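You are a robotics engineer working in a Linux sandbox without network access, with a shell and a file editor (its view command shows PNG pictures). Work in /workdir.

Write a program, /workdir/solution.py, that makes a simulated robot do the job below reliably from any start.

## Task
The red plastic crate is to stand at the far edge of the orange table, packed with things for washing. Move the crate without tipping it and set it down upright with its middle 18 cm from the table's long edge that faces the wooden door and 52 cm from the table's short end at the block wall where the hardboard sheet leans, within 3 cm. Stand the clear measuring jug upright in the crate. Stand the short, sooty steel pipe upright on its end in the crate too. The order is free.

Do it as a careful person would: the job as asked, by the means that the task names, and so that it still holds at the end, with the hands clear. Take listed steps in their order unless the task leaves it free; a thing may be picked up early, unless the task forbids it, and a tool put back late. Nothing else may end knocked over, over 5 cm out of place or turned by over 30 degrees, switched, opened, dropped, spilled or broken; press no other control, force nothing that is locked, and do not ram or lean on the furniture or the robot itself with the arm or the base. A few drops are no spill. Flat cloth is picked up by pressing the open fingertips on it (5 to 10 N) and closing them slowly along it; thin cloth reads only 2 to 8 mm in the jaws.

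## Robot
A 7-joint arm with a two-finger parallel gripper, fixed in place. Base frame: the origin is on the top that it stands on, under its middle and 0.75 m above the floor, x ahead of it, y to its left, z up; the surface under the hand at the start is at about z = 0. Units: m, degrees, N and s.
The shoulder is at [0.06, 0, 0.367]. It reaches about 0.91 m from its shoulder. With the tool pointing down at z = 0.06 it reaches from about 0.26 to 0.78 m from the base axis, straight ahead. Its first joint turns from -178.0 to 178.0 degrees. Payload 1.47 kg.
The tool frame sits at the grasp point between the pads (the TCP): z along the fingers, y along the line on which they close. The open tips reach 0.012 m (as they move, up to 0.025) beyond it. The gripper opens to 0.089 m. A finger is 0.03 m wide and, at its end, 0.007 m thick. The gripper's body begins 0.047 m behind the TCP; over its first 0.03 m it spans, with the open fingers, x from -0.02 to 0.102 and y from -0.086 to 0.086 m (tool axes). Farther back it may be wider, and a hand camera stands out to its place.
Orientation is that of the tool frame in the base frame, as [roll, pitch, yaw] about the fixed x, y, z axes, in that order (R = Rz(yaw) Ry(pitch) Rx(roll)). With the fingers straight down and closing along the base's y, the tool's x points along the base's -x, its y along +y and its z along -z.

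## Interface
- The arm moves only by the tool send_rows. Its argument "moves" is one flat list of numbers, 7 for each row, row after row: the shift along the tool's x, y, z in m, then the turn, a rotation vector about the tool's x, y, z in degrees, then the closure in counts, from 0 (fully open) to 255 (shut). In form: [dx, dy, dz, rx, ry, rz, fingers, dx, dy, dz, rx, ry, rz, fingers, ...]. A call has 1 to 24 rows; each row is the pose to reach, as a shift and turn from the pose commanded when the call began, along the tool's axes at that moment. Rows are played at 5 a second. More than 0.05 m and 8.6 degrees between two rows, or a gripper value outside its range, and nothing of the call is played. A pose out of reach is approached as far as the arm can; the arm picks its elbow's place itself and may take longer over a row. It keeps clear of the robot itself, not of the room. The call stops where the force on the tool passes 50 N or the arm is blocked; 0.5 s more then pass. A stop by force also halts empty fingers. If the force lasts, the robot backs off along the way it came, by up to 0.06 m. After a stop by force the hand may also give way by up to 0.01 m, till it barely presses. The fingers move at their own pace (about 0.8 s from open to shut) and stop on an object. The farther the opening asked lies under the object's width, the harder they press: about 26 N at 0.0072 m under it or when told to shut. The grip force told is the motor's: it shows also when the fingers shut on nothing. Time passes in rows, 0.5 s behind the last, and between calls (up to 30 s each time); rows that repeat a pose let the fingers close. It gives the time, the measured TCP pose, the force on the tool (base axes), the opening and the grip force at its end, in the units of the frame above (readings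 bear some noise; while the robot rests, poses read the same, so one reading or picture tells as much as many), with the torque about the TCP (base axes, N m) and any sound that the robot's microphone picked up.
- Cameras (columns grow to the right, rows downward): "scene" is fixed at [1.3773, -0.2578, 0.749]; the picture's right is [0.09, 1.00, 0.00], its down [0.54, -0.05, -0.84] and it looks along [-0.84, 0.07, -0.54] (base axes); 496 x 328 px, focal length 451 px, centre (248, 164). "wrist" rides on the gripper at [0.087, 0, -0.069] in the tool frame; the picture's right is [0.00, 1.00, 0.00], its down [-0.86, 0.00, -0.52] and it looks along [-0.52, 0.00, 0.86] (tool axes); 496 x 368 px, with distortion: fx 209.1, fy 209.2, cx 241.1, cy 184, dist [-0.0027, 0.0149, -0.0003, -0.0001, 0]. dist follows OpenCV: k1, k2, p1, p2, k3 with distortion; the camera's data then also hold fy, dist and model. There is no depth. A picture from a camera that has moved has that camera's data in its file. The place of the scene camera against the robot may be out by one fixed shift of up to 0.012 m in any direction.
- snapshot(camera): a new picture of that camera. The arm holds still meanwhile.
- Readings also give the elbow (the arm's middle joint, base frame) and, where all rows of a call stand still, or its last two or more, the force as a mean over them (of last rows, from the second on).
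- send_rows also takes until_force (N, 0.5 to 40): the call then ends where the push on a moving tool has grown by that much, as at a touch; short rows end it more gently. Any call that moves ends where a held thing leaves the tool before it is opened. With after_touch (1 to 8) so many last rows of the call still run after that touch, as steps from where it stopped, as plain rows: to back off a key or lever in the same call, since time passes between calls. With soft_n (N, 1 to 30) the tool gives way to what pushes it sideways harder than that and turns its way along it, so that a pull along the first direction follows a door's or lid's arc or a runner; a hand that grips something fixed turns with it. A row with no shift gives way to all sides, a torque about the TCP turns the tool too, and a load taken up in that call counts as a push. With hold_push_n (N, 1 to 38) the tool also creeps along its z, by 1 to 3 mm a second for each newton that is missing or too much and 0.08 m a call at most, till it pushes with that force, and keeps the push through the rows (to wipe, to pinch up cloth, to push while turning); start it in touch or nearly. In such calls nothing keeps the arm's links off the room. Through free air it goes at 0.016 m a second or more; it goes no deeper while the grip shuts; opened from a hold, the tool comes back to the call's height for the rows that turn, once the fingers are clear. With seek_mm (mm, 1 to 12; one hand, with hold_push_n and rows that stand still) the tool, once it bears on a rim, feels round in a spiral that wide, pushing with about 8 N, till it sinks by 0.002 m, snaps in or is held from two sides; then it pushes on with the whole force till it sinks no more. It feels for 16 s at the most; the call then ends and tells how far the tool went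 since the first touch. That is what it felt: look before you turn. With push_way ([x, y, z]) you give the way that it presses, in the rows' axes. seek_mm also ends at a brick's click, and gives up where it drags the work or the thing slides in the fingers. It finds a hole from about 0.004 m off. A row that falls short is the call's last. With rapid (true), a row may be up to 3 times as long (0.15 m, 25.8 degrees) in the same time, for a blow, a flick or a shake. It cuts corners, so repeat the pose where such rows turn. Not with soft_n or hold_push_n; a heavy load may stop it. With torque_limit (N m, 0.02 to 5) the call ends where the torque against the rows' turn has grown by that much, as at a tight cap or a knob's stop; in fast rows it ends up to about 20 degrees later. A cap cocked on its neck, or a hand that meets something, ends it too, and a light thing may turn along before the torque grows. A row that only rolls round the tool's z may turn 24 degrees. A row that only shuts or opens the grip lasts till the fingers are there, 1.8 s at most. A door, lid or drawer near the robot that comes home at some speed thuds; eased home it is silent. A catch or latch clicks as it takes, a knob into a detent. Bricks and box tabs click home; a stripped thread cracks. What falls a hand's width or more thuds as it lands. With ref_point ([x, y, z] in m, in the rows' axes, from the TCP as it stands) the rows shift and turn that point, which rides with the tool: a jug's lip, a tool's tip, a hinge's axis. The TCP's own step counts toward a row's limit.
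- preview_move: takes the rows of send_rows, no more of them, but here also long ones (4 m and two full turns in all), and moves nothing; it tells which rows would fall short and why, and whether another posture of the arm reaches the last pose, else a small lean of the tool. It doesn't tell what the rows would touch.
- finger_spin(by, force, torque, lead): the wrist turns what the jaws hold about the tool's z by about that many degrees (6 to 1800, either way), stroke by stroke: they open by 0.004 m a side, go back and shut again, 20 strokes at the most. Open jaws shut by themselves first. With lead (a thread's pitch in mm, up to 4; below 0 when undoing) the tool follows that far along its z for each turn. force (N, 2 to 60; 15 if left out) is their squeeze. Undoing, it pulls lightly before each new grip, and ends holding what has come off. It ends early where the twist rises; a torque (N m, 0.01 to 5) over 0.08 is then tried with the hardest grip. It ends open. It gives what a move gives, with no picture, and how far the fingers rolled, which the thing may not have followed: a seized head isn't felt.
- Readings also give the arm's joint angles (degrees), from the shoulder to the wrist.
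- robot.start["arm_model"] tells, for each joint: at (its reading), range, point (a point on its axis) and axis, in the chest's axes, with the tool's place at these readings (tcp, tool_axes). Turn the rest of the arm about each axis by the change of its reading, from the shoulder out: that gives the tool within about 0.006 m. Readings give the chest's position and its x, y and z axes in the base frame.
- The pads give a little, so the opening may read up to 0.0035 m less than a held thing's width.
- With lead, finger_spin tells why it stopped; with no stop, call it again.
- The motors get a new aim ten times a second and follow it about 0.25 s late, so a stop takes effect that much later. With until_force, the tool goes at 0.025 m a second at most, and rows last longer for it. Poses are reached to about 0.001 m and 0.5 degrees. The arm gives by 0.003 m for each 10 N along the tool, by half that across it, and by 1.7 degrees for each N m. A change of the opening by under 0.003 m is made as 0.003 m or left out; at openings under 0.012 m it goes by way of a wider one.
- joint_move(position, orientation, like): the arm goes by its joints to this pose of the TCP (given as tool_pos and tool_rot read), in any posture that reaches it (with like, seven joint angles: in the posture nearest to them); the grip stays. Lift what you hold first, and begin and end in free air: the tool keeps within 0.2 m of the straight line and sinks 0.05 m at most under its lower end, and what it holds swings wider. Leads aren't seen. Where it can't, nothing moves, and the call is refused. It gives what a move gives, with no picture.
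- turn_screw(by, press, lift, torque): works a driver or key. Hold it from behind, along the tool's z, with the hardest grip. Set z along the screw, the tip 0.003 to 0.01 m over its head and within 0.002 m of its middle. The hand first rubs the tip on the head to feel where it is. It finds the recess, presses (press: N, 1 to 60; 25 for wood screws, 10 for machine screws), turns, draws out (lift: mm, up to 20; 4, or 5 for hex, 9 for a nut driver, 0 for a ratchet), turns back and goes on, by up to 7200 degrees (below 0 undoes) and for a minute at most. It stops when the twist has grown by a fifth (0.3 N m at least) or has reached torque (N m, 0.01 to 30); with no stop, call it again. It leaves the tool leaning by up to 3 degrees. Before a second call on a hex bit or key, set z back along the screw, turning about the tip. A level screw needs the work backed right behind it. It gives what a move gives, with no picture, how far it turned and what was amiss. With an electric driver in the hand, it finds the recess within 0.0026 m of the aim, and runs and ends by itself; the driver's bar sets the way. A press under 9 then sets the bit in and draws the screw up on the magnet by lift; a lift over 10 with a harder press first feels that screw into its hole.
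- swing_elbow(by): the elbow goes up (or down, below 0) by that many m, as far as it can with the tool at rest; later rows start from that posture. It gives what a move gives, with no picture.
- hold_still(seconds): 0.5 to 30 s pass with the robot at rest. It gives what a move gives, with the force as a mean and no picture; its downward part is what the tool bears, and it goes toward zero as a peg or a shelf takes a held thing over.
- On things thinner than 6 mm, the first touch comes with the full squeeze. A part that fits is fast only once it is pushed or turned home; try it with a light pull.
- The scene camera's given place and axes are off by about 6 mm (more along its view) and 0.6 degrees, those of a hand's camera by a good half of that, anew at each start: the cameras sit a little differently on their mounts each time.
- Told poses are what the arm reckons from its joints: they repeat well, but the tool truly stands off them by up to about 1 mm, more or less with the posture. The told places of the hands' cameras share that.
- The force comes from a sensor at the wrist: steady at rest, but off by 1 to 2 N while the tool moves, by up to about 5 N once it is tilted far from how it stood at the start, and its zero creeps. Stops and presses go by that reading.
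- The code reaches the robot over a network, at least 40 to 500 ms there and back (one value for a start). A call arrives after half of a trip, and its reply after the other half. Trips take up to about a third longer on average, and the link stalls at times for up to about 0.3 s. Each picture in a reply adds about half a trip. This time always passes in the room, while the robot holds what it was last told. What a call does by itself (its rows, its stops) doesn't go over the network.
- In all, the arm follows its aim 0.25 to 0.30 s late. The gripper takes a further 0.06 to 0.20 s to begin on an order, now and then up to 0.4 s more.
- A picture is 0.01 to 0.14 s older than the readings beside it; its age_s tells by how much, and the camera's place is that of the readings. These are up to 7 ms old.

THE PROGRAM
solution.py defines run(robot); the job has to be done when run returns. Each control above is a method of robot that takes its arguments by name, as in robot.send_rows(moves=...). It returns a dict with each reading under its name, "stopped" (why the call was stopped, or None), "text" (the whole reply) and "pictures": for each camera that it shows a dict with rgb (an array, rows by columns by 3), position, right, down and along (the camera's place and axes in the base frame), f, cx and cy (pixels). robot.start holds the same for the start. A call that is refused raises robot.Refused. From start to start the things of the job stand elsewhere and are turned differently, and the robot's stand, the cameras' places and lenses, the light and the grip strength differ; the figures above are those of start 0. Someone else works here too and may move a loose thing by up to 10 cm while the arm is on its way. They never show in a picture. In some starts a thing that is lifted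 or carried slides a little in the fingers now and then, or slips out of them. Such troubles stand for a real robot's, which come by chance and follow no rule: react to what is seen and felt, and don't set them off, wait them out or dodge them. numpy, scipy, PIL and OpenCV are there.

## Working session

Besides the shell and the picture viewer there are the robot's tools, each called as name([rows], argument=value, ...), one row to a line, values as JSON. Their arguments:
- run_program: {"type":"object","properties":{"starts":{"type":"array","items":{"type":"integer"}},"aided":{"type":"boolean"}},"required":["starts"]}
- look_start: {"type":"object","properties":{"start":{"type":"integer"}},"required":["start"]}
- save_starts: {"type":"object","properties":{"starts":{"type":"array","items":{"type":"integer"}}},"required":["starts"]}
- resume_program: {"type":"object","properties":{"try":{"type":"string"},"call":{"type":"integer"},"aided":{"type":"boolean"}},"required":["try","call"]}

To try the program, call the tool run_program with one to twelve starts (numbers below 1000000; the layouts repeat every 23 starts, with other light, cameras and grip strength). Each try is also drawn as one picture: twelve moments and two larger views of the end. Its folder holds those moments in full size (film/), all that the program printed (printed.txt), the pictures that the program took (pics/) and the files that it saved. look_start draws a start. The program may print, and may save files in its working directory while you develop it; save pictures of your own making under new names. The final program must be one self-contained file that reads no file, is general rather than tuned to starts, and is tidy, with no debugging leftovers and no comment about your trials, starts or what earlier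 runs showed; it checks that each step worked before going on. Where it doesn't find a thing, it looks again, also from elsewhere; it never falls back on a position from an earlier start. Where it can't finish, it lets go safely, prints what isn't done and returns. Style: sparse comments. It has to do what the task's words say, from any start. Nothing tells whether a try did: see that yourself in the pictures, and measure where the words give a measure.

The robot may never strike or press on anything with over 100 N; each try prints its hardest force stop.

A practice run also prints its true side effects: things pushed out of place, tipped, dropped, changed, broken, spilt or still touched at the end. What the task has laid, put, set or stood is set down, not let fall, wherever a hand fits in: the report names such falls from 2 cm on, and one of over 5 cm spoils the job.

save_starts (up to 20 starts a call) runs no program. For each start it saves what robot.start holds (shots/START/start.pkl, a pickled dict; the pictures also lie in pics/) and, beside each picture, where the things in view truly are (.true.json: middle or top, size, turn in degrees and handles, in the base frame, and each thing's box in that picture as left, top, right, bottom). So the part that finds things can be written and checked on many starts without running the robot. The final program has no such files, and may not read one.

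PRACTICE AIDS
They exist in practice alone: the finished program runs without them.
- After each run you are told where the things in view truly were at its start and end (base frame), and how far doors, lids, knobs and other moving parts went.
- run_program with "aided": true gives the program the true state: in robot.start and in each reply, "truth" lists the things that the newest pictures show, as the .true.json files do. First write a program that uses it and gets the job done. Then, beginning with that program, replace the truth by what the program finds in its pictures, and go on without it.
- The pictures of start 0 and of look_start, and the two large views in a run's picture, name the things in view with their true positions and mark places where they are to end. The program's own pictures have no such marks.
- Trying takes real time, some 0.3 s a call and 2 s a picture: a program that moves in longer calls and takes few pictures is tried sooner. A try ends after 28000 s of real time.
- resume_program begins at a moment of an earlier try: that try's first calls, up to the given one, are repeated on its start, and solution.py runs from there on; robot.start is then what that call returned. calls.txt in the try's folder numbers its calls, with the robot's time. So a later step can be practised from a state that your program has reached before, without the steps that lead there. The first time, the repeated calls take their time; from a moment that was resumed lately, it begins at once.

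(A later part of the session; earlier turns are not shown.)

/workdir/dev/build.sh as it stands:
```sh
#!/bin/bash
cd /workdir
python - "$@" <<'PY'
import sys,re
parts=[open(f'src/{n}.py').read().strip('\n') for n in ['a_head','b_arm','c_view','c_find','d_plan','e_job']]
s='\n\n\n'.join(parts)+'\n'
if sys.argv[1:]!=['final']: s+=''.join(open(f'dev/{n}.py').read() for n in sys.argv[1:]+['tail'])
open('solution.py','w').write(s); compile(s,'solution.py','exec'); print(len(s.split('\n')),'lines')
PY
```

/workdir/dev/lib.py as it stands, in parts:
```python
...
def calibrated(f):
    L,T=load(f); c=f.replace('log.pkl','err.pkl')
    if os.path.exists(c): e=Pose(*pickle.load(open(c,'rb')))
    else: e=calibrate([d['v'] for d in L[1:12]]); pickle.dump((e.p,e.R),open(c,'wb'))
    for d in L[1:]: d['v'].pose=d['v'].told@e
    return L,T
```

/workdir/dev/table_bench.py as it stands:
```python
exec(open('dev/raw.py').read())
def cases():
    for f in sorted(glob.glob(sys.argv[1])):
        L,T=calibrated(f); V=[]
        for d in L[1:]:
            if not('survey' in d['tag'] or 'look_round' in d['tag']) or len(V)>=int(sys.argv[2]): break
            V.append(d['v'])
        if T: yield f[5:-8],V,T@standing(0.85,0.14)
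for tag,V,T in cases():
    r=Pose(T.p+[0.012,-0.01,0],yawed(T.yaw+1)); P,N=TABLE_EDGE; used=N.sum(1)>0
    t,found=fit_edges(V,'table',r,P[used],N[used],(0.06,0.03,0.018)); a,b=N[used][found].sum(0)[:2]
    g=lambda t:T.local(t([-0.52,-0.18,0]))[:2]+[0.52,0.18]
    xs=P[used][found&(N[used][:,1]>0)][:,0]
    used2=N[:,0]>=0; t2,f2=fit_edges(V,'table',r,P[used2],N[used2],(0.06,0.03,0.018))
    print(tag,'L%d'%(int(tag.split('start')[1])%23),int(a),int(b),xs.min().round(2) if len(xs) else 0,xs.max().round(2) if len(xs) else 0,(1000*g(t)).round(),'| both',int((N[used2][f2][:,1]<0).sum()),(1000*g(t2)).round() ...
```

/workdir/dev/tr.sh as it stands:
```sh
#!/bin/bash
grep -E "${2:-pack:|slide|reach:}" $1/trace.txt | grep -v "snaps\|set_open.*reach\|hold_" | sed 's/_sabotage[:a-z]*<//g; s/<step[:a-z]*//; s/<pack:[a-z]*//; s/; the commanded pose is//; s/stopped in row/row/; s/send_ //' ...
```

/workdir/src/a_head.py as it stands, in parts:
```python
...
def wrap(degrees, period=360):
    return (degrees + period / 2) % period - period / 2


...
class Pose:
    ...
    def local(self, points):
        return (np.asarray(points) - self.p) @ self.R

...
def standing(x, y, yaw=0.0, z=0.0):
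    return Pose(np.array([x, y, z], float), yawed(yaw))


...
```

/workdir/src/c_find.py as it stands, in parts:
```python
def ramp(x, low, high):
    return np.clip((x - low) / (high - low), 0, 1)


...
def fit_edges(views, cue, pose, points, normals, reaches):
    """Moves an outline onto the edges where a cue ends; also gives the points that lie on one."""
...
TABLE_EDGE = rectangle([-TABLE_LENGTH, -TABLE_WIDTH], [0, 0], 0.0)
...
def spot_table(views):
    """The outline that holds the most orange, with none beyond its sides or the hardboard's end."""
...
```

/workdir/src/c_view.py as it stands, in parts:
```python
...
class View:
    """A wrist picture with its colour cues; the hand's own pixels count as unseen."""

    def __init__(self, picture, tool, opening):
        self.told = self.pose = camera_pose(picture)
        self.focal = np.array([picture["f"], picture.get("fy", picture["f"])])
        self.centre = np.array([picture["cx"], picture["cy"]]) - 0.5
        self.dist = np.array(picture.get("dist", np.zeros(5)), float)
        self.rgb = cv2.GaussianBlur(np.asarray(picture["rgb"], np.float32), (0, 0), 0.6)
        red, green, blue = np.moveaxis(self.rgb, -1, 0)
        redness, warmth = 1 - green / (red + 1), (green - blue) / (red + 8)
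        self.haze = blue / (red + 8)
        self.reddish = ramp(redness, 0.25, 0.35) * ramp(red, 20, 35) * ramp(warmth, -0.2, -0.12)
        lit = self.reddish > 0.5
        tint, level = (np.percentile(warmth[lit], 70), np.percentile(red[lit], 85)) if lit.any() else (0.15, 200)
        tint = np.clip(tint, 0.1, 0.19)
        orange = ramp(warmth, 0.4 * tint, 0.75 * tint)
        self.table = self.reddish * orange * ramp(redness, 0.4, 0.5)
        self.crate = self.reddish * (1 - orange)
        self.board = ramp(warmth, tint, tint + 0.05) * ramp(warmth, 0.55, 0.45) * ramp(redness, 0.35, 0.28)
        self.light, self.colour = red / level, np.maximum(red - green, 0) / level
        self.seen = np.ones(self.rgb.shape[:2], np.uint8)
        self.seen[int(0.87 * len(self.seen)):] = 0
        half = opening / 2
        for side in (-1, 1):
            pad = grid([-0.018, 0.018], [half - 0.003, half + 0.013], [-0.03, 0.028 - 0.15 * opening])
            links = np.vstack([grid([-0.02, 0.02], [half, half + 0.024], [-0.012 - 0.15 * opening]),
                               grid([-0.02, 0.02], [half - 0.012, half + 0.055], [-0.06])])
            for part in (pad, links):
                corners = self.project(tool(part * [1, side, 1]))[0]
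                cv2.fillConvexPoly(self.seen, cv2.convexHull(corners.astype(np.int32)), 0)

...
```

```bash
cd /workdir; cat dev/raw.py | head -30; timeout 500 python dev/table_bench.py 'runs/02[3489]*/log.pkl' 11; timeout 100 python dev/table_bench.py 'runs/030*/log.pkl' 11
```

```text
import json
exec(open('/workdir/dev/lib.py').read())
def rawload(d):
    out={}
    P=lambda f:dict(json.load(open(f[:-4]+'.json')),rgb=cv2.imread(f)[:,:,::-1].copy())
    mount=Pose(np.array([0.087,0,-0.069]),Rotation.from_matrix(np.array([[0,1,0],[-0.8572,0,-0.515],[-0.515,0,0.8572]]).T).as_matrix())
    for f in sorted(glob.glob(d+'/pics/*_wrist.png')):
        i=int(os.path.basename(f)[:3]); p=P(f)
        out[i]=(p,camera_pose(p)@mount.inverse())
    return out
023_start230 L0 22 49 -1.06 -0.28 [-6. -5.] | both 111 [-14.  -6.]
023_start231 L1 22 74 -1.06 -0.28 [-3. -6.] | both 111 [-13.  -7.]
023_start232 L2 29 33 -0.96 -0.28 [-2. -5.] | both 114 [-11.  -9.]
023_start233 L3 21 45 -1.09 -0.25 [ 4. -5.] | both 105 [-6. -8.]
023_start234 L4 23 43 -1.06 -0.29 [-3. -8.] | both 110 [-14.  -8.]
023_start235 L5 27 28 -0.95 -0.28 [-4. -6.] | both 112 [-12.  -8.]
023_start236 L6 22 47 -1.06 -0.29 [-1. -5.] | both 109 [-10.  -7.]
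023_start237 L7 43 91 -1.38 -0.25 [-4. -3.] | both 53 [-4. -4.]
023_start238 L8 42 81 -1.38 -0.28 [-5. -7.] | both 54 [-5. -7.]
023_start239 L9 24 41 -1.09 -0.28 [-0. -5.] | both 111 [-11.  -8.]
023_start240 L10 23 78 -1.05 -0.28 [-3. -5.] | both 109 [-13.  -6.]
023_start241 L11 22 44 -1.06 -0.26 [ 3. -3.] | both 109 [-9. -7.]
024_start242 L12 28 69 -0.96 -0.28 [-4. -5.] | both 115 [-11.  -6.]
024_start243 L13 23 47 -1.08 -0.24 [-0. -8.] | both 108 [-9. -6.]
024_start244 L14 22 43 -1.06 -0.28 [-4. -5.] | both 111 [-13.  -6.]
024_start245 L15 22 47 -1.07 -0.25 [ 0. -5.] | both 115 [-10.  -8.]
024_start246 L16 43 115 -1.38 -0.24 [-3. -5.] | both 33 [-2. -6.]
024_start247 L17 25 46 -0.9 -0.28 [-6. -6.] | both 110 [-11.  -6.]
024_start248 L18 23 40 -0.67 -0.28 [-7. -5.] | both 116 [-12.  -6.]
024_start249 L19 43 85 -1.38 -0.23 [-2. -3.] | both 21 [-1. -4.]
024_start250 L20 29 29 -0.95 -0.28 [-4. -8.] | both 110 [-9. -9.]
024_start251 L21 30 31 -0.96 -0.28 [-2. -6.] | both 112 [-9. -9.]
024_start252 L22 24 44 -1.07 -0.25 [-1. -6.] | both 108 [-11.  -8.]
028_start256 L3 25 42 -1.09 -0.28 [-5. -0.] | both 109 [-11.  -5.]
029_start221 L14 23 45 -1.06 -0.23 [-0. -6.] | both 111 [-12.  -5.]
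030_start256 L3 22 42 -1.09 -0.27 [-6.  1.] | both 106 [-8. -5.]
```

```bash
cd /workdir; cat > dev/table2.py <<'E'
exec(open('dev/raw.py').read())
def cases():
    for f in sorted(sum((glob.glob(a) for a in sys.argv[1:]),[])):
        L,T=calibrated(f); V=[]; R=[]
        for d in L[1:]:
            if not('survey' in d['tag'] or 'look_round' in d['tag']) or len(V)>=11: break
            V.append(d['v'])
            if 'look_round' in d['tag']: R.append(d['v'])
        if T: yield f[5:-8],V,R,T@standing(0.85,0.14)
P,N=TABLE_EDGE; used=N.sum(1)>0
for tag,V,R,T in cases():
    g=lambda t:np.r_[1000*(T.local(t([-0.52,-0.18,0]))[:2]+[0.52,0.18]),10*wrap(t.yaw-T.yaw)].round().astype(int)
    keep=[v.pose for v in R]
    for v in R: v.pose=v.told
    r1=spot_table(R)
    for v,p in zip(R,keep): v.pose=p
    r2=spot_table(V)
    s=f"{tag} L{int(tag.split('start')[1])%23} "
    for r in (r1,r2):
        t,found=fit_edges(V,'table',r,P[used],N[used],(0.06,0.03,0.018))
        s+=f"| rough {g(r)} fit {g(t)} n {N[used][found].sum(0)[:2].astype(int)} "
    print(s,flush=True)
E
timeout 560 python dev/table2.py 'runs/02[89]*/log.pkl' 'runs/030*/log.pkl' 'runs/024*/log.pkl'
```

```text
024_start242 L12 | rough [-10  10   0] fit [-4 -5 -2] n [28 69] | rough [-10  10   0] fit [-4 -5 -2] n [28 69] 
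024_start243 L13 | rough [14  8  0] fit [ 1 -8 -4] n [23 46] | rough [-7  8  0] fit [ 0 -8 -3] n [23 48] 
024_start244 L14 | rough [-5 10  0] fit [-4 -4 -4] n [22 43] | rough [-5 10  0] fit [-4 -4 -4] n [22 43] 
024_start245 L15 | rough [-15  11  15] fit [ 0 -5 -4] n [22 47] | rough [-15  11  15] fit [ 0 -5 -4] n [22 47] 
024_start246 L16 | rough [ -5 -20   0] fit [-3 -5  0] n [ 43 115] | rough [-5 -5  0] fit [-3 -5  0] n [ 43 115] 
024_start247 L17 | rough [-7  8  0] fit [-5 -6  1] n [24 50] | rough [-7  8  0] fit [-5 -6  1] n [24 50] 
024_start248 L18 | rough [-5 10  0] fit [-7 -5  1] n [23 40] | rough [-5 10  0] fit [-7 -5  1] n [23 40] 
024_start249 L19 | rough [-5 -5  0] fit [-2 -3  1] n [43 84] | rough [-5 -5  0] fit [-2 -3  1] n [43 84] 
024_start250 L20 | rough [-10  10   0] fit [-3 -8  0] n [28 29] | rough [-20  11  15] fit [-3 -8  0] n [28 30] 
024_start251 L21 | rough [-20  11  15] fit [-2 -6  0] n [29 30] | rough [-10  10   0] fit [-2 -6  0] n [30 31] 
024_start252 L22 | rough [-5 10  0] fit [ 0 -7 -4] n [25 44] | rough [-15  11  15] fit [ 0 -7 -4] n [23 44] 
028_start256 L3 | rough [ 3 19  0] fit [ 18 -21 -26] n [20 36] | rough [ 3 19  0] fit [ 18 -21 -26] n [20 36] 
029_start221 L14 | rough [-20  10   0] fit [ 15 -17 -21] n [20 47] | rough [-5 10  0] fit [-2 -4 -3] n [24 46] 
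030_start256 L3 | rough [ 3 19  0] fit [ 20 -21 -25] n [20 35] | rough [ 3 19  0] fit [ 20 -21 -25] n [20 35] 
```

```bash
cd /workdir; cat > dev/table3.py <<'E'
exec(open('dev/raw.py').read())
def cases():
    for f in sorted(sum((glob.glob(a) for a in sys.argv[1:]),[])):
        L,T=calibrated(f); V=[]; R=[]
        for d in L[1:]:
            if not('survey' in d['tag'] or 'look_round' in d['tag']) or len(V)>=11: break
            V.append(d['v'])
            if 'look_round' in d['tag']: R.append(d['v'])
        if T: yield f[5:-8],V,R,T@standing(0.85,0.14)
P,N=TABLE_EDGE; used=N.sum(1)>0
rng=np.random.default_rng(0)
for tag,V,R,T in cases():
    g=lambda t:np.r_[1000*(T.local(t([-0.52,-0.18,0]))[:2]+[0.52,0.18]),10*wrap(t.yaw-T.yaw)].round().astype(int)
    for v in V: v.table2=np.where(cv2.blur(v.crate,(5,5))>0.7,np.nan,v.table).astype(np.float32)
    starts=[T@standing(-0.52,-0.18)@standing(x,y,a)@standing(0.52,0.18) for x,y,a in product((-0.02,0.015),(-0.02,0.0,0.02),(-1.5,0,1.5))]
    s=f"{tag} L{int(tag.split('start')[1])%23} "
    for cue,re in (('table',(0.06,0.03,0.018)),('table2',(0.06,0.03,0.018)),('table',(0.035,0.025,0.018)),('table2',(0.035,0.025,0.018))):
        E=[];C=[]
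        for r in starts:
            t,found=fit_edges(V,cue,r,P[used],N[used],re); E.append(g(t)); C.append(N[used][found].sum(0)[:2])
        E=np.array(E);C=np.array(C); e=np.hypot(E[:,0],E[:,1]); b=C.sum(1).argmax()
        s+=f"| max {e.max():.0f} bad {(e>13).sum()} best {e[b]:.0f} n {C[b].astype(int)} min {C.min(0).astype(int)}"
    print(s,flush=True)
E
timeout 560 python dev/table3.py 'runs/02[89]*/log.pkl' 'runs/030*/log.pkl' 'runs/024*/log.pkl' 'runs/023*/log.pkl'
```

```text
023_start230 L0 | max 8 bad 0 best 8 n [23 50] min [22 49]| max 8 bad 0 best 7 n [22 41] min [22 41]| max 8 bad 0 best 8 n [23 50] min [22 49]| max 8 bad 0 best 8 n [23 41] min [22 41]
023_start231 L1 | max 7 bad 0 best 7 n [22 75] min [22 74]| max 8 bad 0 best 8 n [21 44] min [21 44]| max 7 bad 0 best 7 n [22 74] min [22 72]| max 8 bad 0 best 8 n [22 44] min [21 44]
023_start232 L2 | max 5 bad 0 best 5 n [29 33] min [28 33]| max 5 bad 0 best 5 n [28 32] min [27 32]| max 5 bad 0 best 5 n [28 33] min [27 33]| max 5 bad 0 best 5 n [28 32] min [27 32]
023_start233 L3 | max 6 bad 0 best 6 n [22 45] min [21 44]| max 6 bad 0 best 6 n [21 46] min [21 46]| max 6 bad 0 best 6 n [22 46] min [21 46]| max 6 bad 0 best 6 n [21 46] min [21 46]
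023_start234 L4 | max 9 bad 0 best 9 n [22 43] min [22 43]| max 9 bad 0 best 9 n [22 43] min [22 43]| max 9 bad 0 best 9 n [23 43] min [22 43]| max 9 bad 0 best 9 n [23 43] min [22 43]
023_start235 L5 | max 8 bad 0 best 8 n [28 29] min [27 28]| max 7 bad 0 best 7 n [28 28] min [27 27]| max 8 bad 0 best 7 n [28 29] min [28 28]| max 7 bad 0 best 6 n [28 27] min [27 27]
023_start236 L6 | max 5 bad 0 best 5 n [22 47] min [22 45]| max 4 bad 0 best 4 n [22 41] min [22 41]| max 5 bad 0 best 5 n [22 47] min [22 45]| max 4 bad 0 best 4 n [22 41] min [22 41]
023_start237 L7 | max 5 bad 0 best 5 n [43 91] min [43 90]| max 5 bad 0 best 5 n [43 84] min [42 84]| max 5 bad 0 best 5 n [43 91] min [43 90]| max 5 bad 0 best 5 n [43 84] min [42 84]
023_start238 L8 | max 9 bad 0 best 9 n [42 81] min [42 81]| max 9 bad 0 best 9 n [38 81] min [38 80]| max 9 bad 0 best 9 n [42 81] min [42 80]| max 9 bad 0 best 9 n [38 81] min [38 80]
023_start239 L9 | max 5 bad 0 best 5 n [24 42] min [23 41]| max 5 bad 0 best 5 n [24 41] min [24 39]| max 5 bad 0 best 5 n [24 42] min [24 40]| max 5 bad 0 best 5 n [24 40] min [24 39]
023_start240 L10 | max 6 bad 0 best 6 n [23 79] min [22 78]| max 8 bad 0 best 8 n [24 48] min [22 48]| max 6 bad 0 best 6 n [23 79] min [23 79]| max 8 bad 0 best 8 n [24 48] min [23 48]
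023_start241 L11 | max 4 bad 0 best 4 n [22 44] min [22 42]| max 4 bad 0 best 4 n [22 43] min [22 42]| max 4 bad 0 best 4 n [23 43] min [22 43]| max 4 bad 0 best 4 n [23 43] min [22 42]
024_start242 L12 | max 6 bad 0 best 6 n [29 69] min [28 69]| max 6 bad 0 best 6 n [29 69] min [28 69]| max 6 bad 0 best 6 n [28 70] min [28 69]| max 6 bad 0 best 6 n [28 70] min [28 69]
024_start243 L13 | max 8 bad 0 best 8 n [23 48] min [22 46]| max 8 bad 0 best 8 n [23 49] min [22 44]| max 8 bad 0 best 8 n [23 48] min [22 45]| max 8 bad 0 best 8 n [22 48] min [22 46]
024_start244 L14 | max 6 bad 0 best 6 n [22 43] min [22 43]| max 6 bad 0 best 6 n [22 42] min [22 42]| max 6 bad 0 best 6 n [22 43] min [22 43]| max 6 bad 0 best 6 n [22 42] min [22 42]
024_start245 L15 | max 5 bad 0 best 5 n [22 47] min [22 46]| max 5 bad 0 best 5 n [22 45] min [22 45]| max 5 bad 0 best 5 n [22 47] min [22 46]| max 5 bad 0 best 5 n [22 45] min [22 45]
024_start246 L16 | max 6 bad 0 best 6 n [ 43 115] min [ 43 115]| max 6 bad 0 best 6 n [42 92] min [42 92]| max 6 bad 0 best 6 n [ 43 115] min [ 43 115]| max 6 bad 0 best 6 n [42 92] min [42 92]
024_start247 L17 | max 8 bad 0 best 7 n [24 51] min [24 46]| max 5 bad 0 best 5 n [23 45] min [23 44]| max 8 bad 0 best 7 n [23 52] min [23 46]| max 5 bad 0 best 5 n [23 45] min [23 44]
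024_start248 L18 | max 9 bad 0 best 9 n [24 40] min [23 40]| max 9 bad 0 best 9 n [23 40] min [22 40]| max 9 bad 0 best 8 n [25 40] min [23 40]| max 8 bad 0 best 8 n [23 40] min [22 40]
024_start249 L19 | max 4 bad 0 best 4 n [43 85] min [42 84]| max 4 bad 0 best 4 n [40 83] min [40 83]| max 4 bad 0 best 4 n [43 85] min [42 84]| max 4 bad 0 best 4 n [40 83] min [40 83]
024_start250 L20 | max 9 bad 0 best 9 n [29 30] min [28 29]| max 9 bad 0 best 9 n [29 29] min [28 27]| max 9 bad 0 best 9 n [29 30] min [28 28]| max 9 bad 0 best 9 n [29 29] min [28 27]
024_start251 L21 | max 7 bad 0 best 6 n [30 31] min [29 30]| max 7 bad 0 best 7 n [29 31] min [28 30]| max 7 bad 0 best 6 n [30 31] min [29 30]| max 7 bad 0 best 6 n [29 31] min [27 30]
024_start252 L22 | max 7 bad 0 best 6 n [25 45] min [23 44]| max 6 bad 0 best 6 n [23 44] min [23 43]| max 7 bad 0 best 6 n [25 45] min [24 44]| max 6 bad 0 best 6 n [24 44] min [23 43]
028_start256 L3 | max 29 bad 5 best 4 n [26 41] min [20 35]| max 8 bad 0 best 6 n [23 42] min [23 41]| max 17 bad 1 best 7 n [26 41] min [21 33]| max 8 bad 0 best 8 n [24 41] min [22 41]
029_start221 L14 | max 6 bad 0 best 4 n [24 46] min [23 44]| max 5 bad 0 best 5 n [24 44] min [23 43]| max 22 bad 1 best 5 n [23 46] min [20 44]| max 5 bad 0 best 5 n [24 44] min [21 43]
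030_start256 L3 | max 28 bad 4 best 3 n [24 43] min [20 34]| max 9 bad 0 best 7 n [23 41] min [22 40]| max 28 bad 2 best 6 n [24 43] min [20 33]| max 7 bad 0 best 6 n [22 41] min [22 40]
```

```bash
cd /workdir; python - <<'E'
p='src/c_view.py'; s=open(p).read()
old='''        self.table = self.reddish * orange * ramp(redness, 0.4, 0.5)
        self.crate = self.reddish * (1 - orange)
'''
new='''        self.crate = self.reddish * (1 - orange)
        self.table = self.reddish * orange * ramp(redness, 0.4, 0.5)
        self.table[cv2.blur(self.crate, (5, 5)) > 0.7] = np.nan
'''
assert old in s
s=s.replace(old,new).replace('''"""A wrist picture with its colour cues; the hand's own pixels count as unseen."""''','''"""A wrist picture with its colour cues; what the hand hides, and of the table the crate, counts as unseen."""''')
open(p,'w').write(s)
E
timeout 560 python dev/table2.py 'runs/02[89]*/log.pkl' 'runs/030*/log.pkl' 'runs/024*/log.pkl' 'runs/023*/log.pkl'
```

```text
023_start230 L0 | rough [-20  10   0] fit [-6 -5  0] n [22 41] | rough [-15  11  15] fit [-6 -5  0] n [23 41] 
023_start231 L1 | rough [-20  10   0] fit [-4 -7 -2] n [21 44] | rough [-15  11  15] fit [-4 -7 -2] n [21 44] 
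023_start232 L2 | rough [-20  11  15] fit [-2 -5 -2] n [28 32] | rough [-20  11  15] fit [-2 -5 -2] n [28 32] 
023_start233 L3 | rough [-7  8  0] fit [ 4 -5 -5] n [21 45] | rough [ 3 19  0] fit [ 4 -5 -4] n [21 46] 
023_start234 L4 | rough [-5 10  0] fit [-3 -8 -4] n [22 43] | rough [-5 10  0] fit [-3 -8 -4] n [22 43] 
023_start235 L5 | rough [-5 11 15] fit [-3 -5 -3] n [28 27] | rough [-20  11  15] fit [-3 -6 -3] n [28 27] 
023_start236 L6 | rough [-20  10   0] fit [ 0 -4 -4] n [22 41] | rough [-15  11  15] fit [ 0 -4 -4] n [22 41] 
023_start237 L7 | rough [-5 -5  0] fit [-4 -3  1] n [42 84] | rough [-5 -5  0] fit [-4 -3  1] n [42 84] 
023_start238 L8 | rough [-17 -11  15] fit [-5 -7  0] n [38 81] | rough [-6 -1 15] fit [-5 -7  0] n [38 81] 
023_start239 L9 | rough [ 3 19  0] fit [ 0 -5 -3] n [24 39] | rough [14  8  0] fit [ 0 -5 -3] n [24 40] 
023_start240 L10 | rough [-15  11  15] fit [-6 -5  1] n [24 48] | rough [-15  11  15] fit [-6 -5  1] n [24 48] 
023_start241 L11 | rough [-20  10   0] fit [ 3 -3 -5] n [22 43] | rough [-15  11  15] fit [ 3 -3 -5] n [22 43] 
024_start242 L12 | rough [-10  10   0] fit [-4 -5 -2] n [28 69] | rough [-10  10   0] fit [-4 -5 -2] n [28 69] 
024_start243 L13 | rough [ 3 19  0] fit [ 1 -8 -4] n [22 47] | rough [ 3 19  0] fit [ 1 -8 -4] n [22 47] 
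024_start244 L14 | rough [-5 10  0] fit [-4 -4 -4] n [22 42] | rough [-5 10  0] fit [-4 -4 -4] n [22 42] 
024_start245 L15 | rough [-5 10  0] fit [ 0 -5 -4] n [22 45] | rough [-15  11  15] fit [ 0 -5 -4] n [22 45] 
024_start246 L16 | rough [ -5 -20   0] fit [-3 -5  0] n [42 92] | rough [-5 -5  0] fit [-3 -5  0] n [42 92] 
024_start247 L17 | rough [-7  8  0] fit [-1 -5 -3] n [23 45] | rough [-7  8  0] fit [-1 -5 -3] n [23 45] 
024_start248 L18 | rough [-5 10  0] fit [-7 -5  1] n [22 40] | rough [-5 10  0] fit [-7 -5  1] n [22 40] 
024_start249 L19 | rough [-5 -5  0] fit [-2 -3  1] n [40 83] | rough [-5 -5  0] fit [-2 -3  1] n [40 83] 
024_start250 L20 | rough [-10  10   0] fit [-3 -8  0] n [29 29] | rough [-10  10   0] fit [-3 -8  0] n [29 29] 
024_start251 L21 | rough [-10  10   0] fit [-3 -6  0] n [29 31] | rough [-10  10   0] fit [-3 -6  0] n [29 31] 
024_start252 L22 | rough [-5 10  0] fit [ 0 -6 -4] n [23 44] | rough [-5 10  0] fit [ 0 -6 -4] n [23 44] 
028_start256 L3 | rough [ 3 19  0] fit [-7  2  2] n [23 41] | rough [ 3 19  0] fit [-7  2  2] n [23 41] 
029_start221 L14 | rough [-20  10   0] fit [-4 -3  0] n [23 43] | rough [-5 10  0] fit [-4 -3  0] n [23 43] 
030_start256 L3 | rough [ 3 19  0] fit [-7  2  4] n [23 40] | rough [ 3 19  0] fit [-7  2  4] n [23 40] 
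```

```bash
cd /workdir; dev/tr.sh runs/030_start256 "pack:|slide|reach:|set_down|release" 210 | tail -70; cat runs/030_start256/printed.txt
```

```text
114 feel_to<reach:crate<move_crate t361 [0.4071, -0.4742, 0.1263] F[-0.1, -0.2, 0.2] o0.0535
128 set_opening<release:crate<move_crate:crate t390 [0.4118, -0.4875, 0.124] F[0.1, -0.2, 0.2] o0.0437
129 release:crate<move_crate:crate t392 [0.4119, -0.4877, 0.2119] F[-0.2, -0.3, 0.1] o0.0437
130 rise<release:crate<move_crate:crate t393 [0.4115, -0.4872, 0.2885] F[-0.1, -0.2, -0.7] o0.0437
145 joint travel t424 [0.1986, -0.552, 0.2899] F[0.0, 0.5, 0.7] o0.0437
147 feel_to<reach:jug t431 [0.1983, -0.5518, 0.1616] F[-0.3, 0.1, 0.1] o0.0336
148 feel_to<reach:jug t433 [0.2075, -0.5775, 0.1407] F[-0.1, 0.2, 0.1] o0.0336
149 feel_to<reach:jug t436 [0.2209, -0.6161, 0.1039] F[-0.4, 0.3, 0.1] o0.0336
151 set_opening t441 [0.221, -0.6174, 0.1061] F[0.6, -0.5, 2.9] o0.0059 |jug ([0.146, -0.651, 0.048], -49.0, 86, -0.049)
152 pack:jug<_run_code t442 [0.2201, -0.6154, 0.1323] F[-0.2, 0.2, -1.5] o0.0053 |jug ([0.154, -0.645, 0.061], -46.0, 77, -0.042)
154 pack:jug<_run_code t446 [0.2211, -0.616, 0.3156] F[-0.4, 0.2, -0.1] o0.0 STOP row 7: the held thing left the tool heard: thud |crate ([0.508, -0.596, 0.085], 42.0, 0, 0.0) |jug ([0.171, -0.652, 0.048], -45.
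155 set_opening<release:jug t448 [0.2213, -0.6162, 0.3154] F[-0.1, 0.2, 0.0] o0.0328 |jug ([0.17, -0.652, 0.048], -45.0, 86, -0.049)
156 release:jug t450 [0.2054, -0.5667, 0.3581] F[-0.2, 0.1, 0.2] o0.0328
171 joint travel t479 [0.1754, -0.5048, 0.29] F[0.0, 0.1, 0.0] o0.0328
173 feel_to<reach:jug t488 [0.1745, -0.5042, 0.116] F[0.0, 0.1, 0.1] o0.0328
174 feel_to<reach:jug t490 [0.1785, -0.5215, 0.086] F[0.0, 0.1, 0.2] o0.0328
175 feel_to<reach:jug t493 [0.1839, -0.5467, 0.0364] F[-0.1, 0.1, 0.3] o0.0328 |jug ([0.17, -0.655, 0.048], -45.0, 86, -0.049)
177 set_opening t497 [0.1845, -0.5486, 0.0399] F[0.3, -0.7, 4.0] o0.0045 |jug ([0.173, -0.655, 0.05], -43.0, 88, -0.047)
178 pack:jug<_run_code t498 [0.1829, -0.5446, 0.0632] F[0.0, 0.1, -1.5] o0.0039 |jug ([0.171, -0.652, 0.067], -43.0, 86, -0.035)
180 pack:jug<_run_code t502 [0.1828, -0.5458, 0.1664] F[0.1, 0.4, -0.1] o0.0 STOP row 5: the held thing left the tool  |jug ([0.159, -0.671, 0.055], -45.0, 86, -0.013)
181 set_opening<release:jug t504 [0.1831, -0.5453, 0.1662] F[-0.1, 0.2, 0.3] o0.0328 |jug ([0.182, -0.691, 0.048], -44.0, 86, -0.049)
182 release:jug t506 [0.1764, -0.5137, 0.225] F[0.0, 0.2, 0.1] o0.0328
183 rise<release:jug t507 [0.1772, -0.5129, 0.2905] F[0.0, 0.2, 0.0] o0.0328
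198 joint travel t536 [0.1834, -0.5424, 0.2898] F[0.2, 0.3, 0.3] o0.0328
200 feel_to<reach:jug t546 [0.184, -0.5438, 0.1168] F[-0.2, 0.1, 0.3] o0.0328
201 feel_to<reach:jug t548 [0.1879, -0.5587, 0.0845] F[0.1, 0.1, 0.2] o0.0328
202 feel_to<reach:jug t550 [0.1932, -0.586, 0.0385] F[-0.1, 1.2, 2.4] o0.0328 |jug ([0.183, -0.694, 0.048], -44.0, 86, -0.048)
204 set_opening t555 [0.1939, -0.5866, 0.0397] F[0.6, -0.1, 4.3] o0.0053 |jug ([0.184, -0.693, 0.049], -43.0, 86, -0.048)
205 pack:jug<_run_code t556 [0.1929, -0.5849, 0.0667] F[0.0, 0.0, -1.4] o0.0048 |jug ([0.194, -0.694, 0.06], -33.0, 79, -0.045)
207 pack:jug<_run_code t560 [0.1923, -0.5857, 0.2131] F[0.2, 0.0, -0.3] o0.0 STOP row 6: the held thing left the tool  |jug ([0.193, -0.679, 0.048], -32.0, 86, -0.049)
208 set_opening<release:jug t562 [0.1924, -0.586, 0.2133] F[-0.1, 0.0, 0.2] o0.0328
209 release:jug t564 [0.1854, -0.5531, 0.2713] F[0.0, 0.1, 0.1] o0.0328
210 rise<release:jug t564 [0.1854, -0.5529, 0.2901] F[-0.1, 0.1, 0.3] o0.0328
225 joint travel t592 [0.2069, -0.5297, 0.29] F[-0.4, -0.1, -0.2] o0.0328
227 feel_to<reach:jug t601 [0.2076, -0.5301, 0.1228] F[-0.2, 0.1, 0.2] o0.0328
228 feel_to<reach:jug t603 [0.1902, -0.5526, 0.1027] F[-0.3, 0.0, 0.1] o0.0328
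229 feel_to<reach:jug t606 [0.1648, -0.5896, 0.0702] F[-0.2, -0.2, 0.1] o0.0328
231 set_opening t610 [0.1669, -0.5926, 0.0763] F[-0.5, 2.1, 8.0] o0.0129 |jug ([0.195, -0.679, 0.052], -31.0, 89, -0.045)
232 pack:jug<_run_code t611 [0.1652, -0.5895, 0.0975] F[0.7, -1.3, 3.6] o0.0073 |jug ([0.188, -0.674, 0.063], -33.0, 90, -0.04)
234 feel_to<set_down:jug t614 [0.1647, -0.5892, 0.099] F[-0.2, -0.4, 2.3] o0.0067 STOP row 2: the force on the tool changed by as much as was aske |jug ([0.188, -0.674, 0.063], -32.0, 90, -0.04)
235 set_opening<release:jug t617 [0.1635, -0.5872, 0.0977] F[-0.3, -0.1, -0.5] o0.0333 |jug ([0.181, -0.667, 0.052], -39.0, 82, -0.051)
236 release:jug t618 [0.1971, -0.5434, 0.1367] F[-0.3, 0.3, -0.3] o0.0333 |jug ([0.177, -0.622, 0.06], -50.0, 74, -0.054)
237 rise<release:jug t620 [0.1962, -0.5431, 0.2897] F[-0.4, 0.2, -0.2] o0.0333 |jug ([0.166, -0.609, 0.048], -52.0, 86, -0.049)
252 joint travel t649 [0.2177, -0.5081, 0.29] F[-0.1, 0.3, 0.0] o0.0333
254 feel_to<reach:jug t656 [0.2178, -0.508, 0.1609] F[-0.1, 0.3, 0.1] o0.0333
255 feel_to<reach:jug t658 [0.2261, -0.5336, 0.1395] F[-0.1, 0.2, 0.1] o0.0333
256 feel_to<reach:jug t661 [0.238, -0.5765, 0.1062] F[0.1, 0.5, 0.3] o0.0333 |jug ([0.166, -0.61, 0.048], -53.0, 86, -0.049)
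258 set_opening t665 [0.2378, -0.5769, 0.1075] F[0.8, 0.2, 2.7] o0.0067 |jug ([0.163, -0.609, 0.05], -52.0, 88, -0.047)
259 pack:jug<_run_code t667 [0.2378, -0.5759, 0.135] F[0.1, 0.3, -1.6] o0.0067 |jug ([0.165, -0.605, 0.074], -51.0, 85, -0.026)
261 pack:jug<_run_code t674 [0.5543, -0.5887, 0.3603] F[0.4, 0.0, -1.7] o0.0064 |jug ([0.562, -0.535, 0.277], 1.0, 2, 0.201)
262 feel_to<set_down:jug t682 [0.5544, -0.5842, 0.1932] F[0.6, 0.1, -1.3] o0.0064 |jug ([0.563, -0.53, 0.11], 1.0, 2, 0.034)
263 feel_to<set_down:jug t686 [0.5542, -0.5865, 0.166] F[0.5, 0.0, 0.7] o0.0064 STOP row 16: the force on the tool changed by as much as was ask |jug ([0.563, -0.53, 0.085], 1.0, 0, 0.012)
264 feel_to<set_down:jug t687 [0.5544, -0.5857, 0.166] F[0.3, 0.2, 1.0] o0.0064 STOP row 3: the force on the tool changed by as much as was aske |jug ([0.563, -0.529, 0.085], 1.0, 0, 0.012)
265 set_opening<release:jug t689 [0.5544, -0.5857, 0.1659] F[0.4, 0.2, 0.1] o0.0328
266 release:jug t690 [0.4932, -0.5965, 0.1888] F[0.5, 0.3, 0.1] o0.0328
267 rise<release:jug t692 [0.493, -0.5973, 0.2901] F[0.2, 0.2, 0.2] o0.0328
274 joint travel t704 [-0.0079, -0.2919, 0.2898] F[0.1, -0.2, 0.0] o0.0328
277 feel_to<reach:pipe t712 [-0.0039, -0.276, 0.1752] F[0.0, -0.1, 0.1] o0.0837
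279 feel_to<reach:pipe t714 [-0.0056, -0.2767, 0.1397] F[0.2, -0.1, 0.0] o0.0837
281 feel_to<reach:pipe t717 [-0.0049, -0.278, 0.084] F[0.1, -0.3, 0.3] o0.0837
283 set_opening t721 [-0.0048, -0.2776, 0.0841] F[0.1, -0.1, 0.1] o0.0417 |pipe ([-0.004, -0.276, 0.058], -120.0, 0, 0.0)
284 pack:pipe<_run_code t722 [-0.0058, -0.2776, 0.1137] F[0.3, -0.2, -0.7] o0.0417 |pipe ([-0.005, -0.277, 0.088], -120.0, 0, 0.03)
286 pack:pipe<_run_code t730 [0.2745, -0.5705, 0.2951] F[-0.1, -0.2, -0.4] o0.0417 |pipe ([0.274, -0.57, 0.269], -71.0, 1, 0.211)
287 pack:pipe<_run_code t732 [0.3928, -0.6006, 0.2959] F[0.2, -0.2, -0.8] o0.0412 |pipe ([0.392, -0.6, 0.27], -63.0, 1, 0.212)
289 pack:pipe<_run_code t735 [0.3939, -0.5997, 0.1254] F[0.1, 0.3, -1.1] o0.0409 |pipe ([0.393, -0.599, 0.097], -65.0, 0, 0.039)
290 feel_to<set_down:pipe t739 [0.3939, -0.6013, 0.0989] F[0.2, -0.2, 0.3] o0.0409 STOP row 17: the force on the tool changed by as much as was ask |pipe ([0.393, -0.601, 0.07], -65.0, 0, 0.012)
291 feel_to<set_down:pipe t740 [0.3939, -0.601, 0.0989] F[0.4, -0.4, 0.4] o0.0409 STOP row 3: the force on the tool changed by as much as was aske |pipe ([0.393, -0.6, 0.07], -65.0, 0, 0.012)
292 set_opening<release:pipe t742 [0.3939, -0.6011, 0.0989] F[0.1, -0.3, 0.1] o0.0633
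293 release:pipe t744 [0.3933, -0.6011, 0.1666] F[0.2, -0.4, 0.1] o0.0633
294 rise<release:pipe t746 [0.3937, -0.6007, 0.289] F[0.2, -0.2, -0.5] o0.0633
Setback: the crate slipped
Setback: the jug did not get into the crate
Setback: the jug did not get into the crate
Setback: the jug did not get into the crate
Setback: the jug did not come up
```

```bash
cd /workdir; dev/build.sh; awk 'length>120' src/*.py
```

```text
1250 lines
```

run_program(starts=[270,271,272,273,274,275,276,277,278,279,280,281], aided=true)

```text
start 270: the program ran to its end; ended at 247 s after 148 calls; force stops 0; side effects: none; picture: runs/031_start270/film.png
truly, at the start (base frame, m): plastic crate middle [0.318, -0.356, 0.085], turned 45.0 degrees; bare back strip top [0.304, -0.304, 0.0], turned -45.0 degrees; measuring jug middle [0.205, -0.777, 0.073], turned -84.0 degrees; crate top [0.318, -0.356, 0.012], turned 45.0 degrees; steel pipe mould middle [0.132, -0.64, 0.058], turned 51.0 degrees
truly, at the end (base frame, m): plastic crate middle [0.508, -0.571, 0.085], turned 45.0 degrees; bare back strip top [0.304, -0.304, 0.0], turned -45.0 degrees; measuring jug middle [0.565, -0.504, 0.085], turned -30.0 degrees; crate top [0.508, -0.571, 0.012], turned 45.0 degrees; steel pipe mould middle [0.408, -0.565, 0.07], turned 96.0 degrees
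Setback: the crate slipped
Setback: the jug is not where it was
Setback: the jug did not get into the crate

start 271: the program ran to its end; ended at 337 s after 149 calls; force stops 0; side effects: none; picture: runs/031_start271/film.png
truly, at the start (base frame, m): plastic crate middle [0.445, -0.066, 0.085], turned 90.0 degrees; bare back strip top [0.43, 0.0, 0.0], turned 0.0 degrees; measuring jug middle [0.735, -0.409, 0.073], turned -167.0 degrees; crate top [0.445, -0.066, 0.012], turned 90.0 degrees; steel pipe mould middle [0.474, -0.4, 0.058], turned -43.0 degrees; charcoal lump middle [0.317, -0.427, 0.004], turned 0.0 degrees; purple mixing bowl middle [0.135, -0.578, 0.055], turned 0.0 degrees; pink rice paddle middle [0.175, -0.585, 0.066], turned 170.0 degrees; deep blue tray middle [0.06, -0.518, 0.03], turned -12.0 degrees; pink spatula middle [0.346, -0.575, 0.003], turned 98.0 degrees; starch lump middle [0.469, -0.466, 0.004], turned 150.0 degrees
truly, at the end (base frame, m): plastic crate middle [0.756, -0.048, 0.085], turned 90.0 degrees; bare back strip top [0.43, 0.0, 0.0], turned 0.0 degrees; measuring jug middle [0.756, -0.135, 0.085], turned -143.0 degrees; crate top [0.756, -0.048, 0.012], turned 90.0 degrees; steel pipe mould middle [0.709, 0.023, 0.07], turned -18.0 degrees
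Setback: the jug is not where it was
Setback: the jug did not get into the crate

start 272: the program ran to its end; ended at 240 s after 116 calls; force stops 0; side effects: none; picture: runs/031_start272/film.png
truly, at the start (base frame, m): plastic crate middle [0.556, 0.351, 0.085], turned 0.0 degrees; bare back strip top [0.6, 0.17, 0.0], turned -90.0 degrees; measuring jug middle [0.193, -0.343, 0.073], turned 97.0 degrees; steel pipe mould middle [0.214, 0.187, 0.058], turned -144.0 degrees; charcoal lump middle [0.173, 0.283, 0.004], turned -90.0 degrees; purple mixing bowl middle [0.022, 0.465, 0.055], turned -90.0 degrees; pink rice paddle middle [0.015, 0.425, 0.066], turned 80.0 degrees; deep blue tray middle [0.082, 0.54, 0.03], turned -102.0 degrees; pink spatula middle [0.025, 0.254, 0.003], turned 8.0 degrees; starch lump middle [0.134, 0.131, 0.004], turned 60.0 degrees
truly, at the end (base frame, m): plastic crate middle [0.554, -0.156, 0.085], turned 0.0 degrees; bare back strip top [0.6, 0.17, 0.0], turned -90.0 degrees; measuring jug middle [0.478, -0.142, 0.085], turned -127.0 degrees; crate top [0.554, -0.156, 0.012], turned 0.0 degrees; steel pipe mould middle [0.626, -0.233, 0.07], turned -91.0 degrees

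start 273: the program ran to its end; ended at 324 s after 168 calls; force stops 0; side effects: none; picture: runs/031_start273/film.png
truly, at the start (base frame, m): plastic crate middle [0.468, -0.078, 0.085], turned 90.0 degrees; bare back strip top [0.33, 0.0, 0.0], turned 0.0 degrees; measuring jug middle [0.756, -0.405, 0.073], turned 6.0 degrees; crate top [0.468, -0.078, 0.012], turned 90.0 degrees; steel pipe mould middle [0.309, -0.502, 0.058], turned 92.0 degrees
truly, at the end (base frame, m): plastic crate middle [0.66, -0.044, 0.085], turned 90.0 degrees; bare back strip top [0.33, 0.0, 0.0], turned 0.0 degrees; measuring jug middle [0.651, -0.103, 0.085], turned 28.0 degrees; crate top [0.66, -0.044, 0.012], turned 90.0 degrees; steel pipe mould middle [0.685, 0.071, 0.07], turned 84.0 degrees
Setback: the crate slipped

start 274: the program ran to its end; ended at 280 s after 143 calls; force stops 0; side effects: none; picture: runs/031_start274/film.png
truly, at the start (base frame, m): plastic crate middle [0.448, -0.073, 0.085], turned 90.0 degrees; bare back strip top [0.33, 0.0, 0.0], turned 0.0 degrees; measuring jug middle [0.687, -0.438, 0.073], turned 150.0 degrees; crate top [0.448, -0.073, 0.012], turned 90.0 degrees; steel pipe mould middle [0.368, -0.332, 0.058], turned 137.0 degrees; charcoal lump middle [0.217, -0.427, 0.004], turned 0.0 degrees; starch lump middle [0.369, -0.466, 0.004], turned 150.0 degrees; pink spatula middle [0.246, -0.575, 0.003], turned 98.0 degrees; starch lump middle [0.372, -0.565, 0.003], turned 100.0 degrees; charcoal lump middle [0.308, -0.589, 0.003], turned 0.0 degrees; pink rice paddle middle [0.075, -0.585, 0.066], turned 170.0 degrees; purple mixing bowl middle [0.035, -0.578, 0.055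], turned 0.0 degrees; starch lump middle [0.286, -0.621, 0.003], turned 0.0 degrees; starch lump middle [0.336, -0.633, 0.002], turned 50.0 degrees; deep blue tray middle [-0.04, -0.518, 0.03], turned -12.0 degrees
truly, at the end (base frame, m): plastic crate middle [0.656, -0.045, 0.085], turned 90.0 degrees; bare back strip top [0.33, 0.0, 0.0], turned 0.0 degrees; measuring jug middle [0.651, 0.022, 0.085], turned -149.0 degrees; crate top [0.656, -0.045, 0.012], turned 90.0 degrees; steel pipe mould middle [0.633, -0.156, 0.07], turned -72.0 degrees

start 275: the program ran to its end; ended at 813 s after 363 calls; force stops 0; side effects: none; picture: runs/031_start275/film.png
truly, at the start (base frame, m): plastic crate middle [0.625, -0.047, 0.085], turned 90.0 degrees; bare back strip top [0.43, 0.0, 0.0], turned 0.0 degrees; measuring jug middle [0.706, -0.398, 0.073], turned 59.0 degrees; crate top [0.625, -0.047, 0.012], turned 90.0 degrees; steel pipe mould middle [0.268, -0.231, 0.058], turned -37.0 degrees; charcoal lump middle [0.317, -0.427, 0.004], turned 0.0 degrees; starch lump middle [0.469, -0.466, 0.004], turned 150.0 degrees; pink spatula middle [0.346, -0.575, 0.003], turned 98.0 degrees; starch lump middle [0.472, -0.565, 0.003], turned 100.0 degrees; charcoal lump middle [0.408, -0.589, 0.003], turned 0.0 degrees; starch lump middle [0.386, -0.621, 0.003], turned 0.0 degrees; starch lump middle [0.436, -0.633, 0.002], turned 50.0 degrees; pink rice paddle middle [0.175, -0.585, 0.066], turned 170.0 degrees; purple mixing bowl middle [0.135, -0.578, 0.055], turned 0.0 degrees; deep blue tray middle [0.06, -0.518, 0.03], turned -12.0 degrees
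truly, at the end (base frame, m): plastic crate middle [0.762, -0.048, 0.085], turned 90.0 degrees; bare back strip top [0.43, 0.0, 0.0], turned 0.0 degrees; measuring jug middle [0.765, -0.15, 0.085], turned -7.0 degrees; crate top [0.762, -0.048, 0.012], turned 90.0 degrees; steel pipe mould middle [0.737, 0.024, 0.07], turned 6.0 degrees
Setback: the jug did not get into the crate
Setback: the crate slipped

start 276: the program ran to its end; ended at 321 s after 141 calls; force stops 0; side effects: none; picture: runs/031_start276/film.png
truly, at the start (base frame, m): plastic crate middle [0.465, -0.022, 0.085], turned 90.0 degrees; bare back strip top [0.43, 0.0, 0.0], turned 0.0 degrees; measuring jug middle [0.627, -0.469, 0.073], turned -147.0 degrees; crate top [0.465, -0.022, 0.012], turned 90.0 degrees; steel pipe mould middle [0.178, -0.253, 0.058], turned -159.0 degrees
truly, at the end (base frame, m): plastic crate middle [0.761, -0.046, 0.085], turned 90.0 degrees; bare back strip top [0.43, 0.0, 0.0], turned 0.0 degrees; measuring jug middle [0.75, -0.122, 0.085], turned -138.0 degrees; crate top [0.761, -0.046, 0.012], turned 90.0 degrees; steel pipe mould middle [0.685, 0.025, 0.07], turned -91.0 degrees

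start 277: the program ran to its end; ended at 199 s after 110 calls; force stops 0; side effects: none; picture: runs/031_start277/film.png
truly, at the start (base frame, m): plastic crate middle [0.491, -0.106, 0.085], turned 90.0 degrees; measuring jug middle [0.759, -0.35, 0.073], turned 16.0 degrees; crate top [0.491, -0.106, 0.012], turned 90.0 degrees; steel pipe mould middle [0.604, -0.392, 0.058], turned 94.0 degrees; charcoal lump middle [0.317, -0.427, 0.004], turned 0.0 degrees; purple mixing bowl middle [0.135, -0.578, 0.055], turned 0.0 degrees; pink rice paddle middle [0.175, -0.585, 0.066], turned 170.0 degrees; deep blue tray middle [0.06, -0.518, 0.03], turned -12.0 degrees; pink spatula middle [0.346, -0.575, 0.003], turned 98.0 degrees; starch lump middle [0.469, -0.466, 0.004], turned 150.0 degrees; starch lump middle [0.386, -0.621, 0.003], turned 0.0 degrees
truly, at the end (base frame, m): plastic crate middle [0.761, -0.046, 0.085], turned 90.0 degrees; bare back strip top [0.43, 0.0, 0.0], turned 0.0 degrees; measuring jug middle [0.799, 0.04, 0.085], turned 41.0 degrees; crate top [0.761, -0.046, 0.012], turned 90.0 degrees; steel pipe mould middle [0.685, -0.115, 0.07], turned 128.0 degrees

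start 278: the program ran to its end; ended at 315 s after 140 calls; force stops 0; side effects: none; picture: runs/031_start278/film.png
truly, at the start (base frame, m): plastic crate middle [0.477, -0.049, 0.085], turned 90.0 degrees; bare back strip top [0.33, 0.0, 0.0], turned 0.0 degrees; measuring jug middle [0.711, -0.471, 0.073], turned 178.0 degrees; crate top [0.477, -0.049, 0.012], turned 90.0 degrees; steel pipe mould middle [0.067, -0.244, 0.058], turned -156.0 degrees
truly, at the end (base frame, m): plastic crate middle [0.66, -0.043, 0.085], turned 90.0 degrees; bare back strip top [0.33, 0.0, 0.0], turned 0.0 degrees; measuring jug middle [0.675, -0.119, 0.085], turned -159.0 degrees; crate top [0.66, -0.043, 0.012], turned 90.0 degrees; steel pipe mould middle [0.584, 0.029, 0.07], turned -65.0 degrees

start 279: the program ran to its end; ended at 233 s after 124 calls; force stops 0; side effects: none; picture: runs/031_start279/film.png
truly, at the start (base frame, m): plastic crate middle [0.32, -0.379, 0.085], turned 45.0 degrees; bare back strip top [0.304, -0.304, 0.0], turned -45.0 degrees; measuring jug middle [0.209, -0.752, 0.073], turned -53.0 degrees; crate top [0.32, -0.379, 0.012], turned 45.0 degrees; steel pipe mould middle [-0.005, -0.276, 0.058], turned -120.0 degrees
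truly, at the end (base frame, m): plastic crate middle [0.506, -0.572, 0.085], turned 44.0 degrees; bare back strip top [0.304, -0.304, 0.0], turned -45.0 degrees; measuring jug middle [0.562, -0.515, 0.085], turned -152.0 degrees; crate top [0.506, -0.572, 0.012], turned 44.0 degrees; steel pipe mould middle [0.405, -0.564, 0.07], turned -55.0 degrees
Setback: the jug is not where it was

start 280: the program ran to its end; ended at 230 s after 124 calls; force stops 0; side effects: none; picture: runs/031_start280/film.png
truly, at the start (base frame, m): plastic crate middle [0.533, -0.064, 0.085], turned 90.0 degrees; bare back strip top [0.43, 0.0, 0.0], turned 0.0 degrees; measuring jug middle [0.686, -0.479, 0.073], turned 80.0 degrees; crate top [0.533, -0.064, 0.012], turned 90.0 degrees; steel pipe mould middle [0.422, -0.536, 0.058], turned -88.0 degrees; charcoal lump middle [0.317, -0.427, 0.004], turned 0.0 degrees; pink rice paddle middle [0.175, -0.585, 0.066], turned 170.0 degrees; pink spatula middle [0.346, -0.575, 0.003], turned 98.0 degrees; purple mixing bowl middle [0.135, -0.578, 0.055], turned 0.0 degrees; starch lump middle [0.469, -0.466, 0.004], turned 150.0 degrees; charcoal lump middle [0.408, -0.589, 0.003], turned 0.0 degrees; starch lump middle [0.386, -0.621, 0.003], turned 0.0 degrees; deep blue tray middle [0.06, -0.518, 0.03], turned -12.0 degrees; starch lump middle [0.436, -0.633, 0.002], turned 50.0 degrees
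truly, at the end (base frame, m): plastic crate middle [0.763, -0.049, 0.085], turned 90.0 degrees; bare back strip top [0.43, 0.0, 0.0], turned 0.0 degrees; measuring jug middle [0.754, 0.035, 0.085], turned 136.0 degrees; crate top [0.763, -0.049, 0.012], turned 90.0 degrees; steel pipe mould middle [0.686, -0.116, 0.07], turned -23.0 degrees
Setback: the jug is not where it was

start 281: the program ran to its end; ended at 213 s after 111 calls; force stops 0; side effects: none; picture: runs/031_start281/film.png
truly, at the start (base frame, m): plastic crate middle [0.529, -0.04, 0.085], turned 90.0 degrees; bare back strip top [0.33, 0.0, 0.0], turned 0.0 degrees; measuring jug middle [0.75, -0.34, 0.073], turned -160.0 degrees; crate top [0.529, -0.04, 0.012], turned 90.0 degrees; steel pipe mould middle [0.239, -0.279, 0.058], turned -78.0 degrees; charcoal lump middle [0.217, -0.427, 0.004], turned 0.0 degrees; starch lump middle [0.369, -0.466, 0.004], turned 150.0 degrees; starch lump middle [0.372, -0.565, 0.003], turned 100.0 degrees; pink spatula middle [0.246, -0.575, 0.003], turned 98.0 degrees; charcoal lump middle [0.308, -0.589, 0.003], turned 0.0 degrees; starch lump middle [0.286, -0.621, 0.003], turned 0.0 degrees; starch lump middle [0.336, -0.633, 0.002], turned 50.0 degrees; pink rice paddle middle [0.075, -0.585, 0.066], turned 170.0 degrees
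truly, at the end (base frame, m): plastic crate middle [0.655, -0.043, 0.085], turned 90.0 degrees; bare back strip top [0.33, 0.0, 0.0], turned 0.0 degrees; measuring jug middle [0.671, 0.018, 0.085], turned -132.0 degrees; crate top [0.655, -0.043, 0.012], turned 90.0 degrees; steel pipe mould middle [0.629, -0.153, 0.07], turned 40.0 degrees
```

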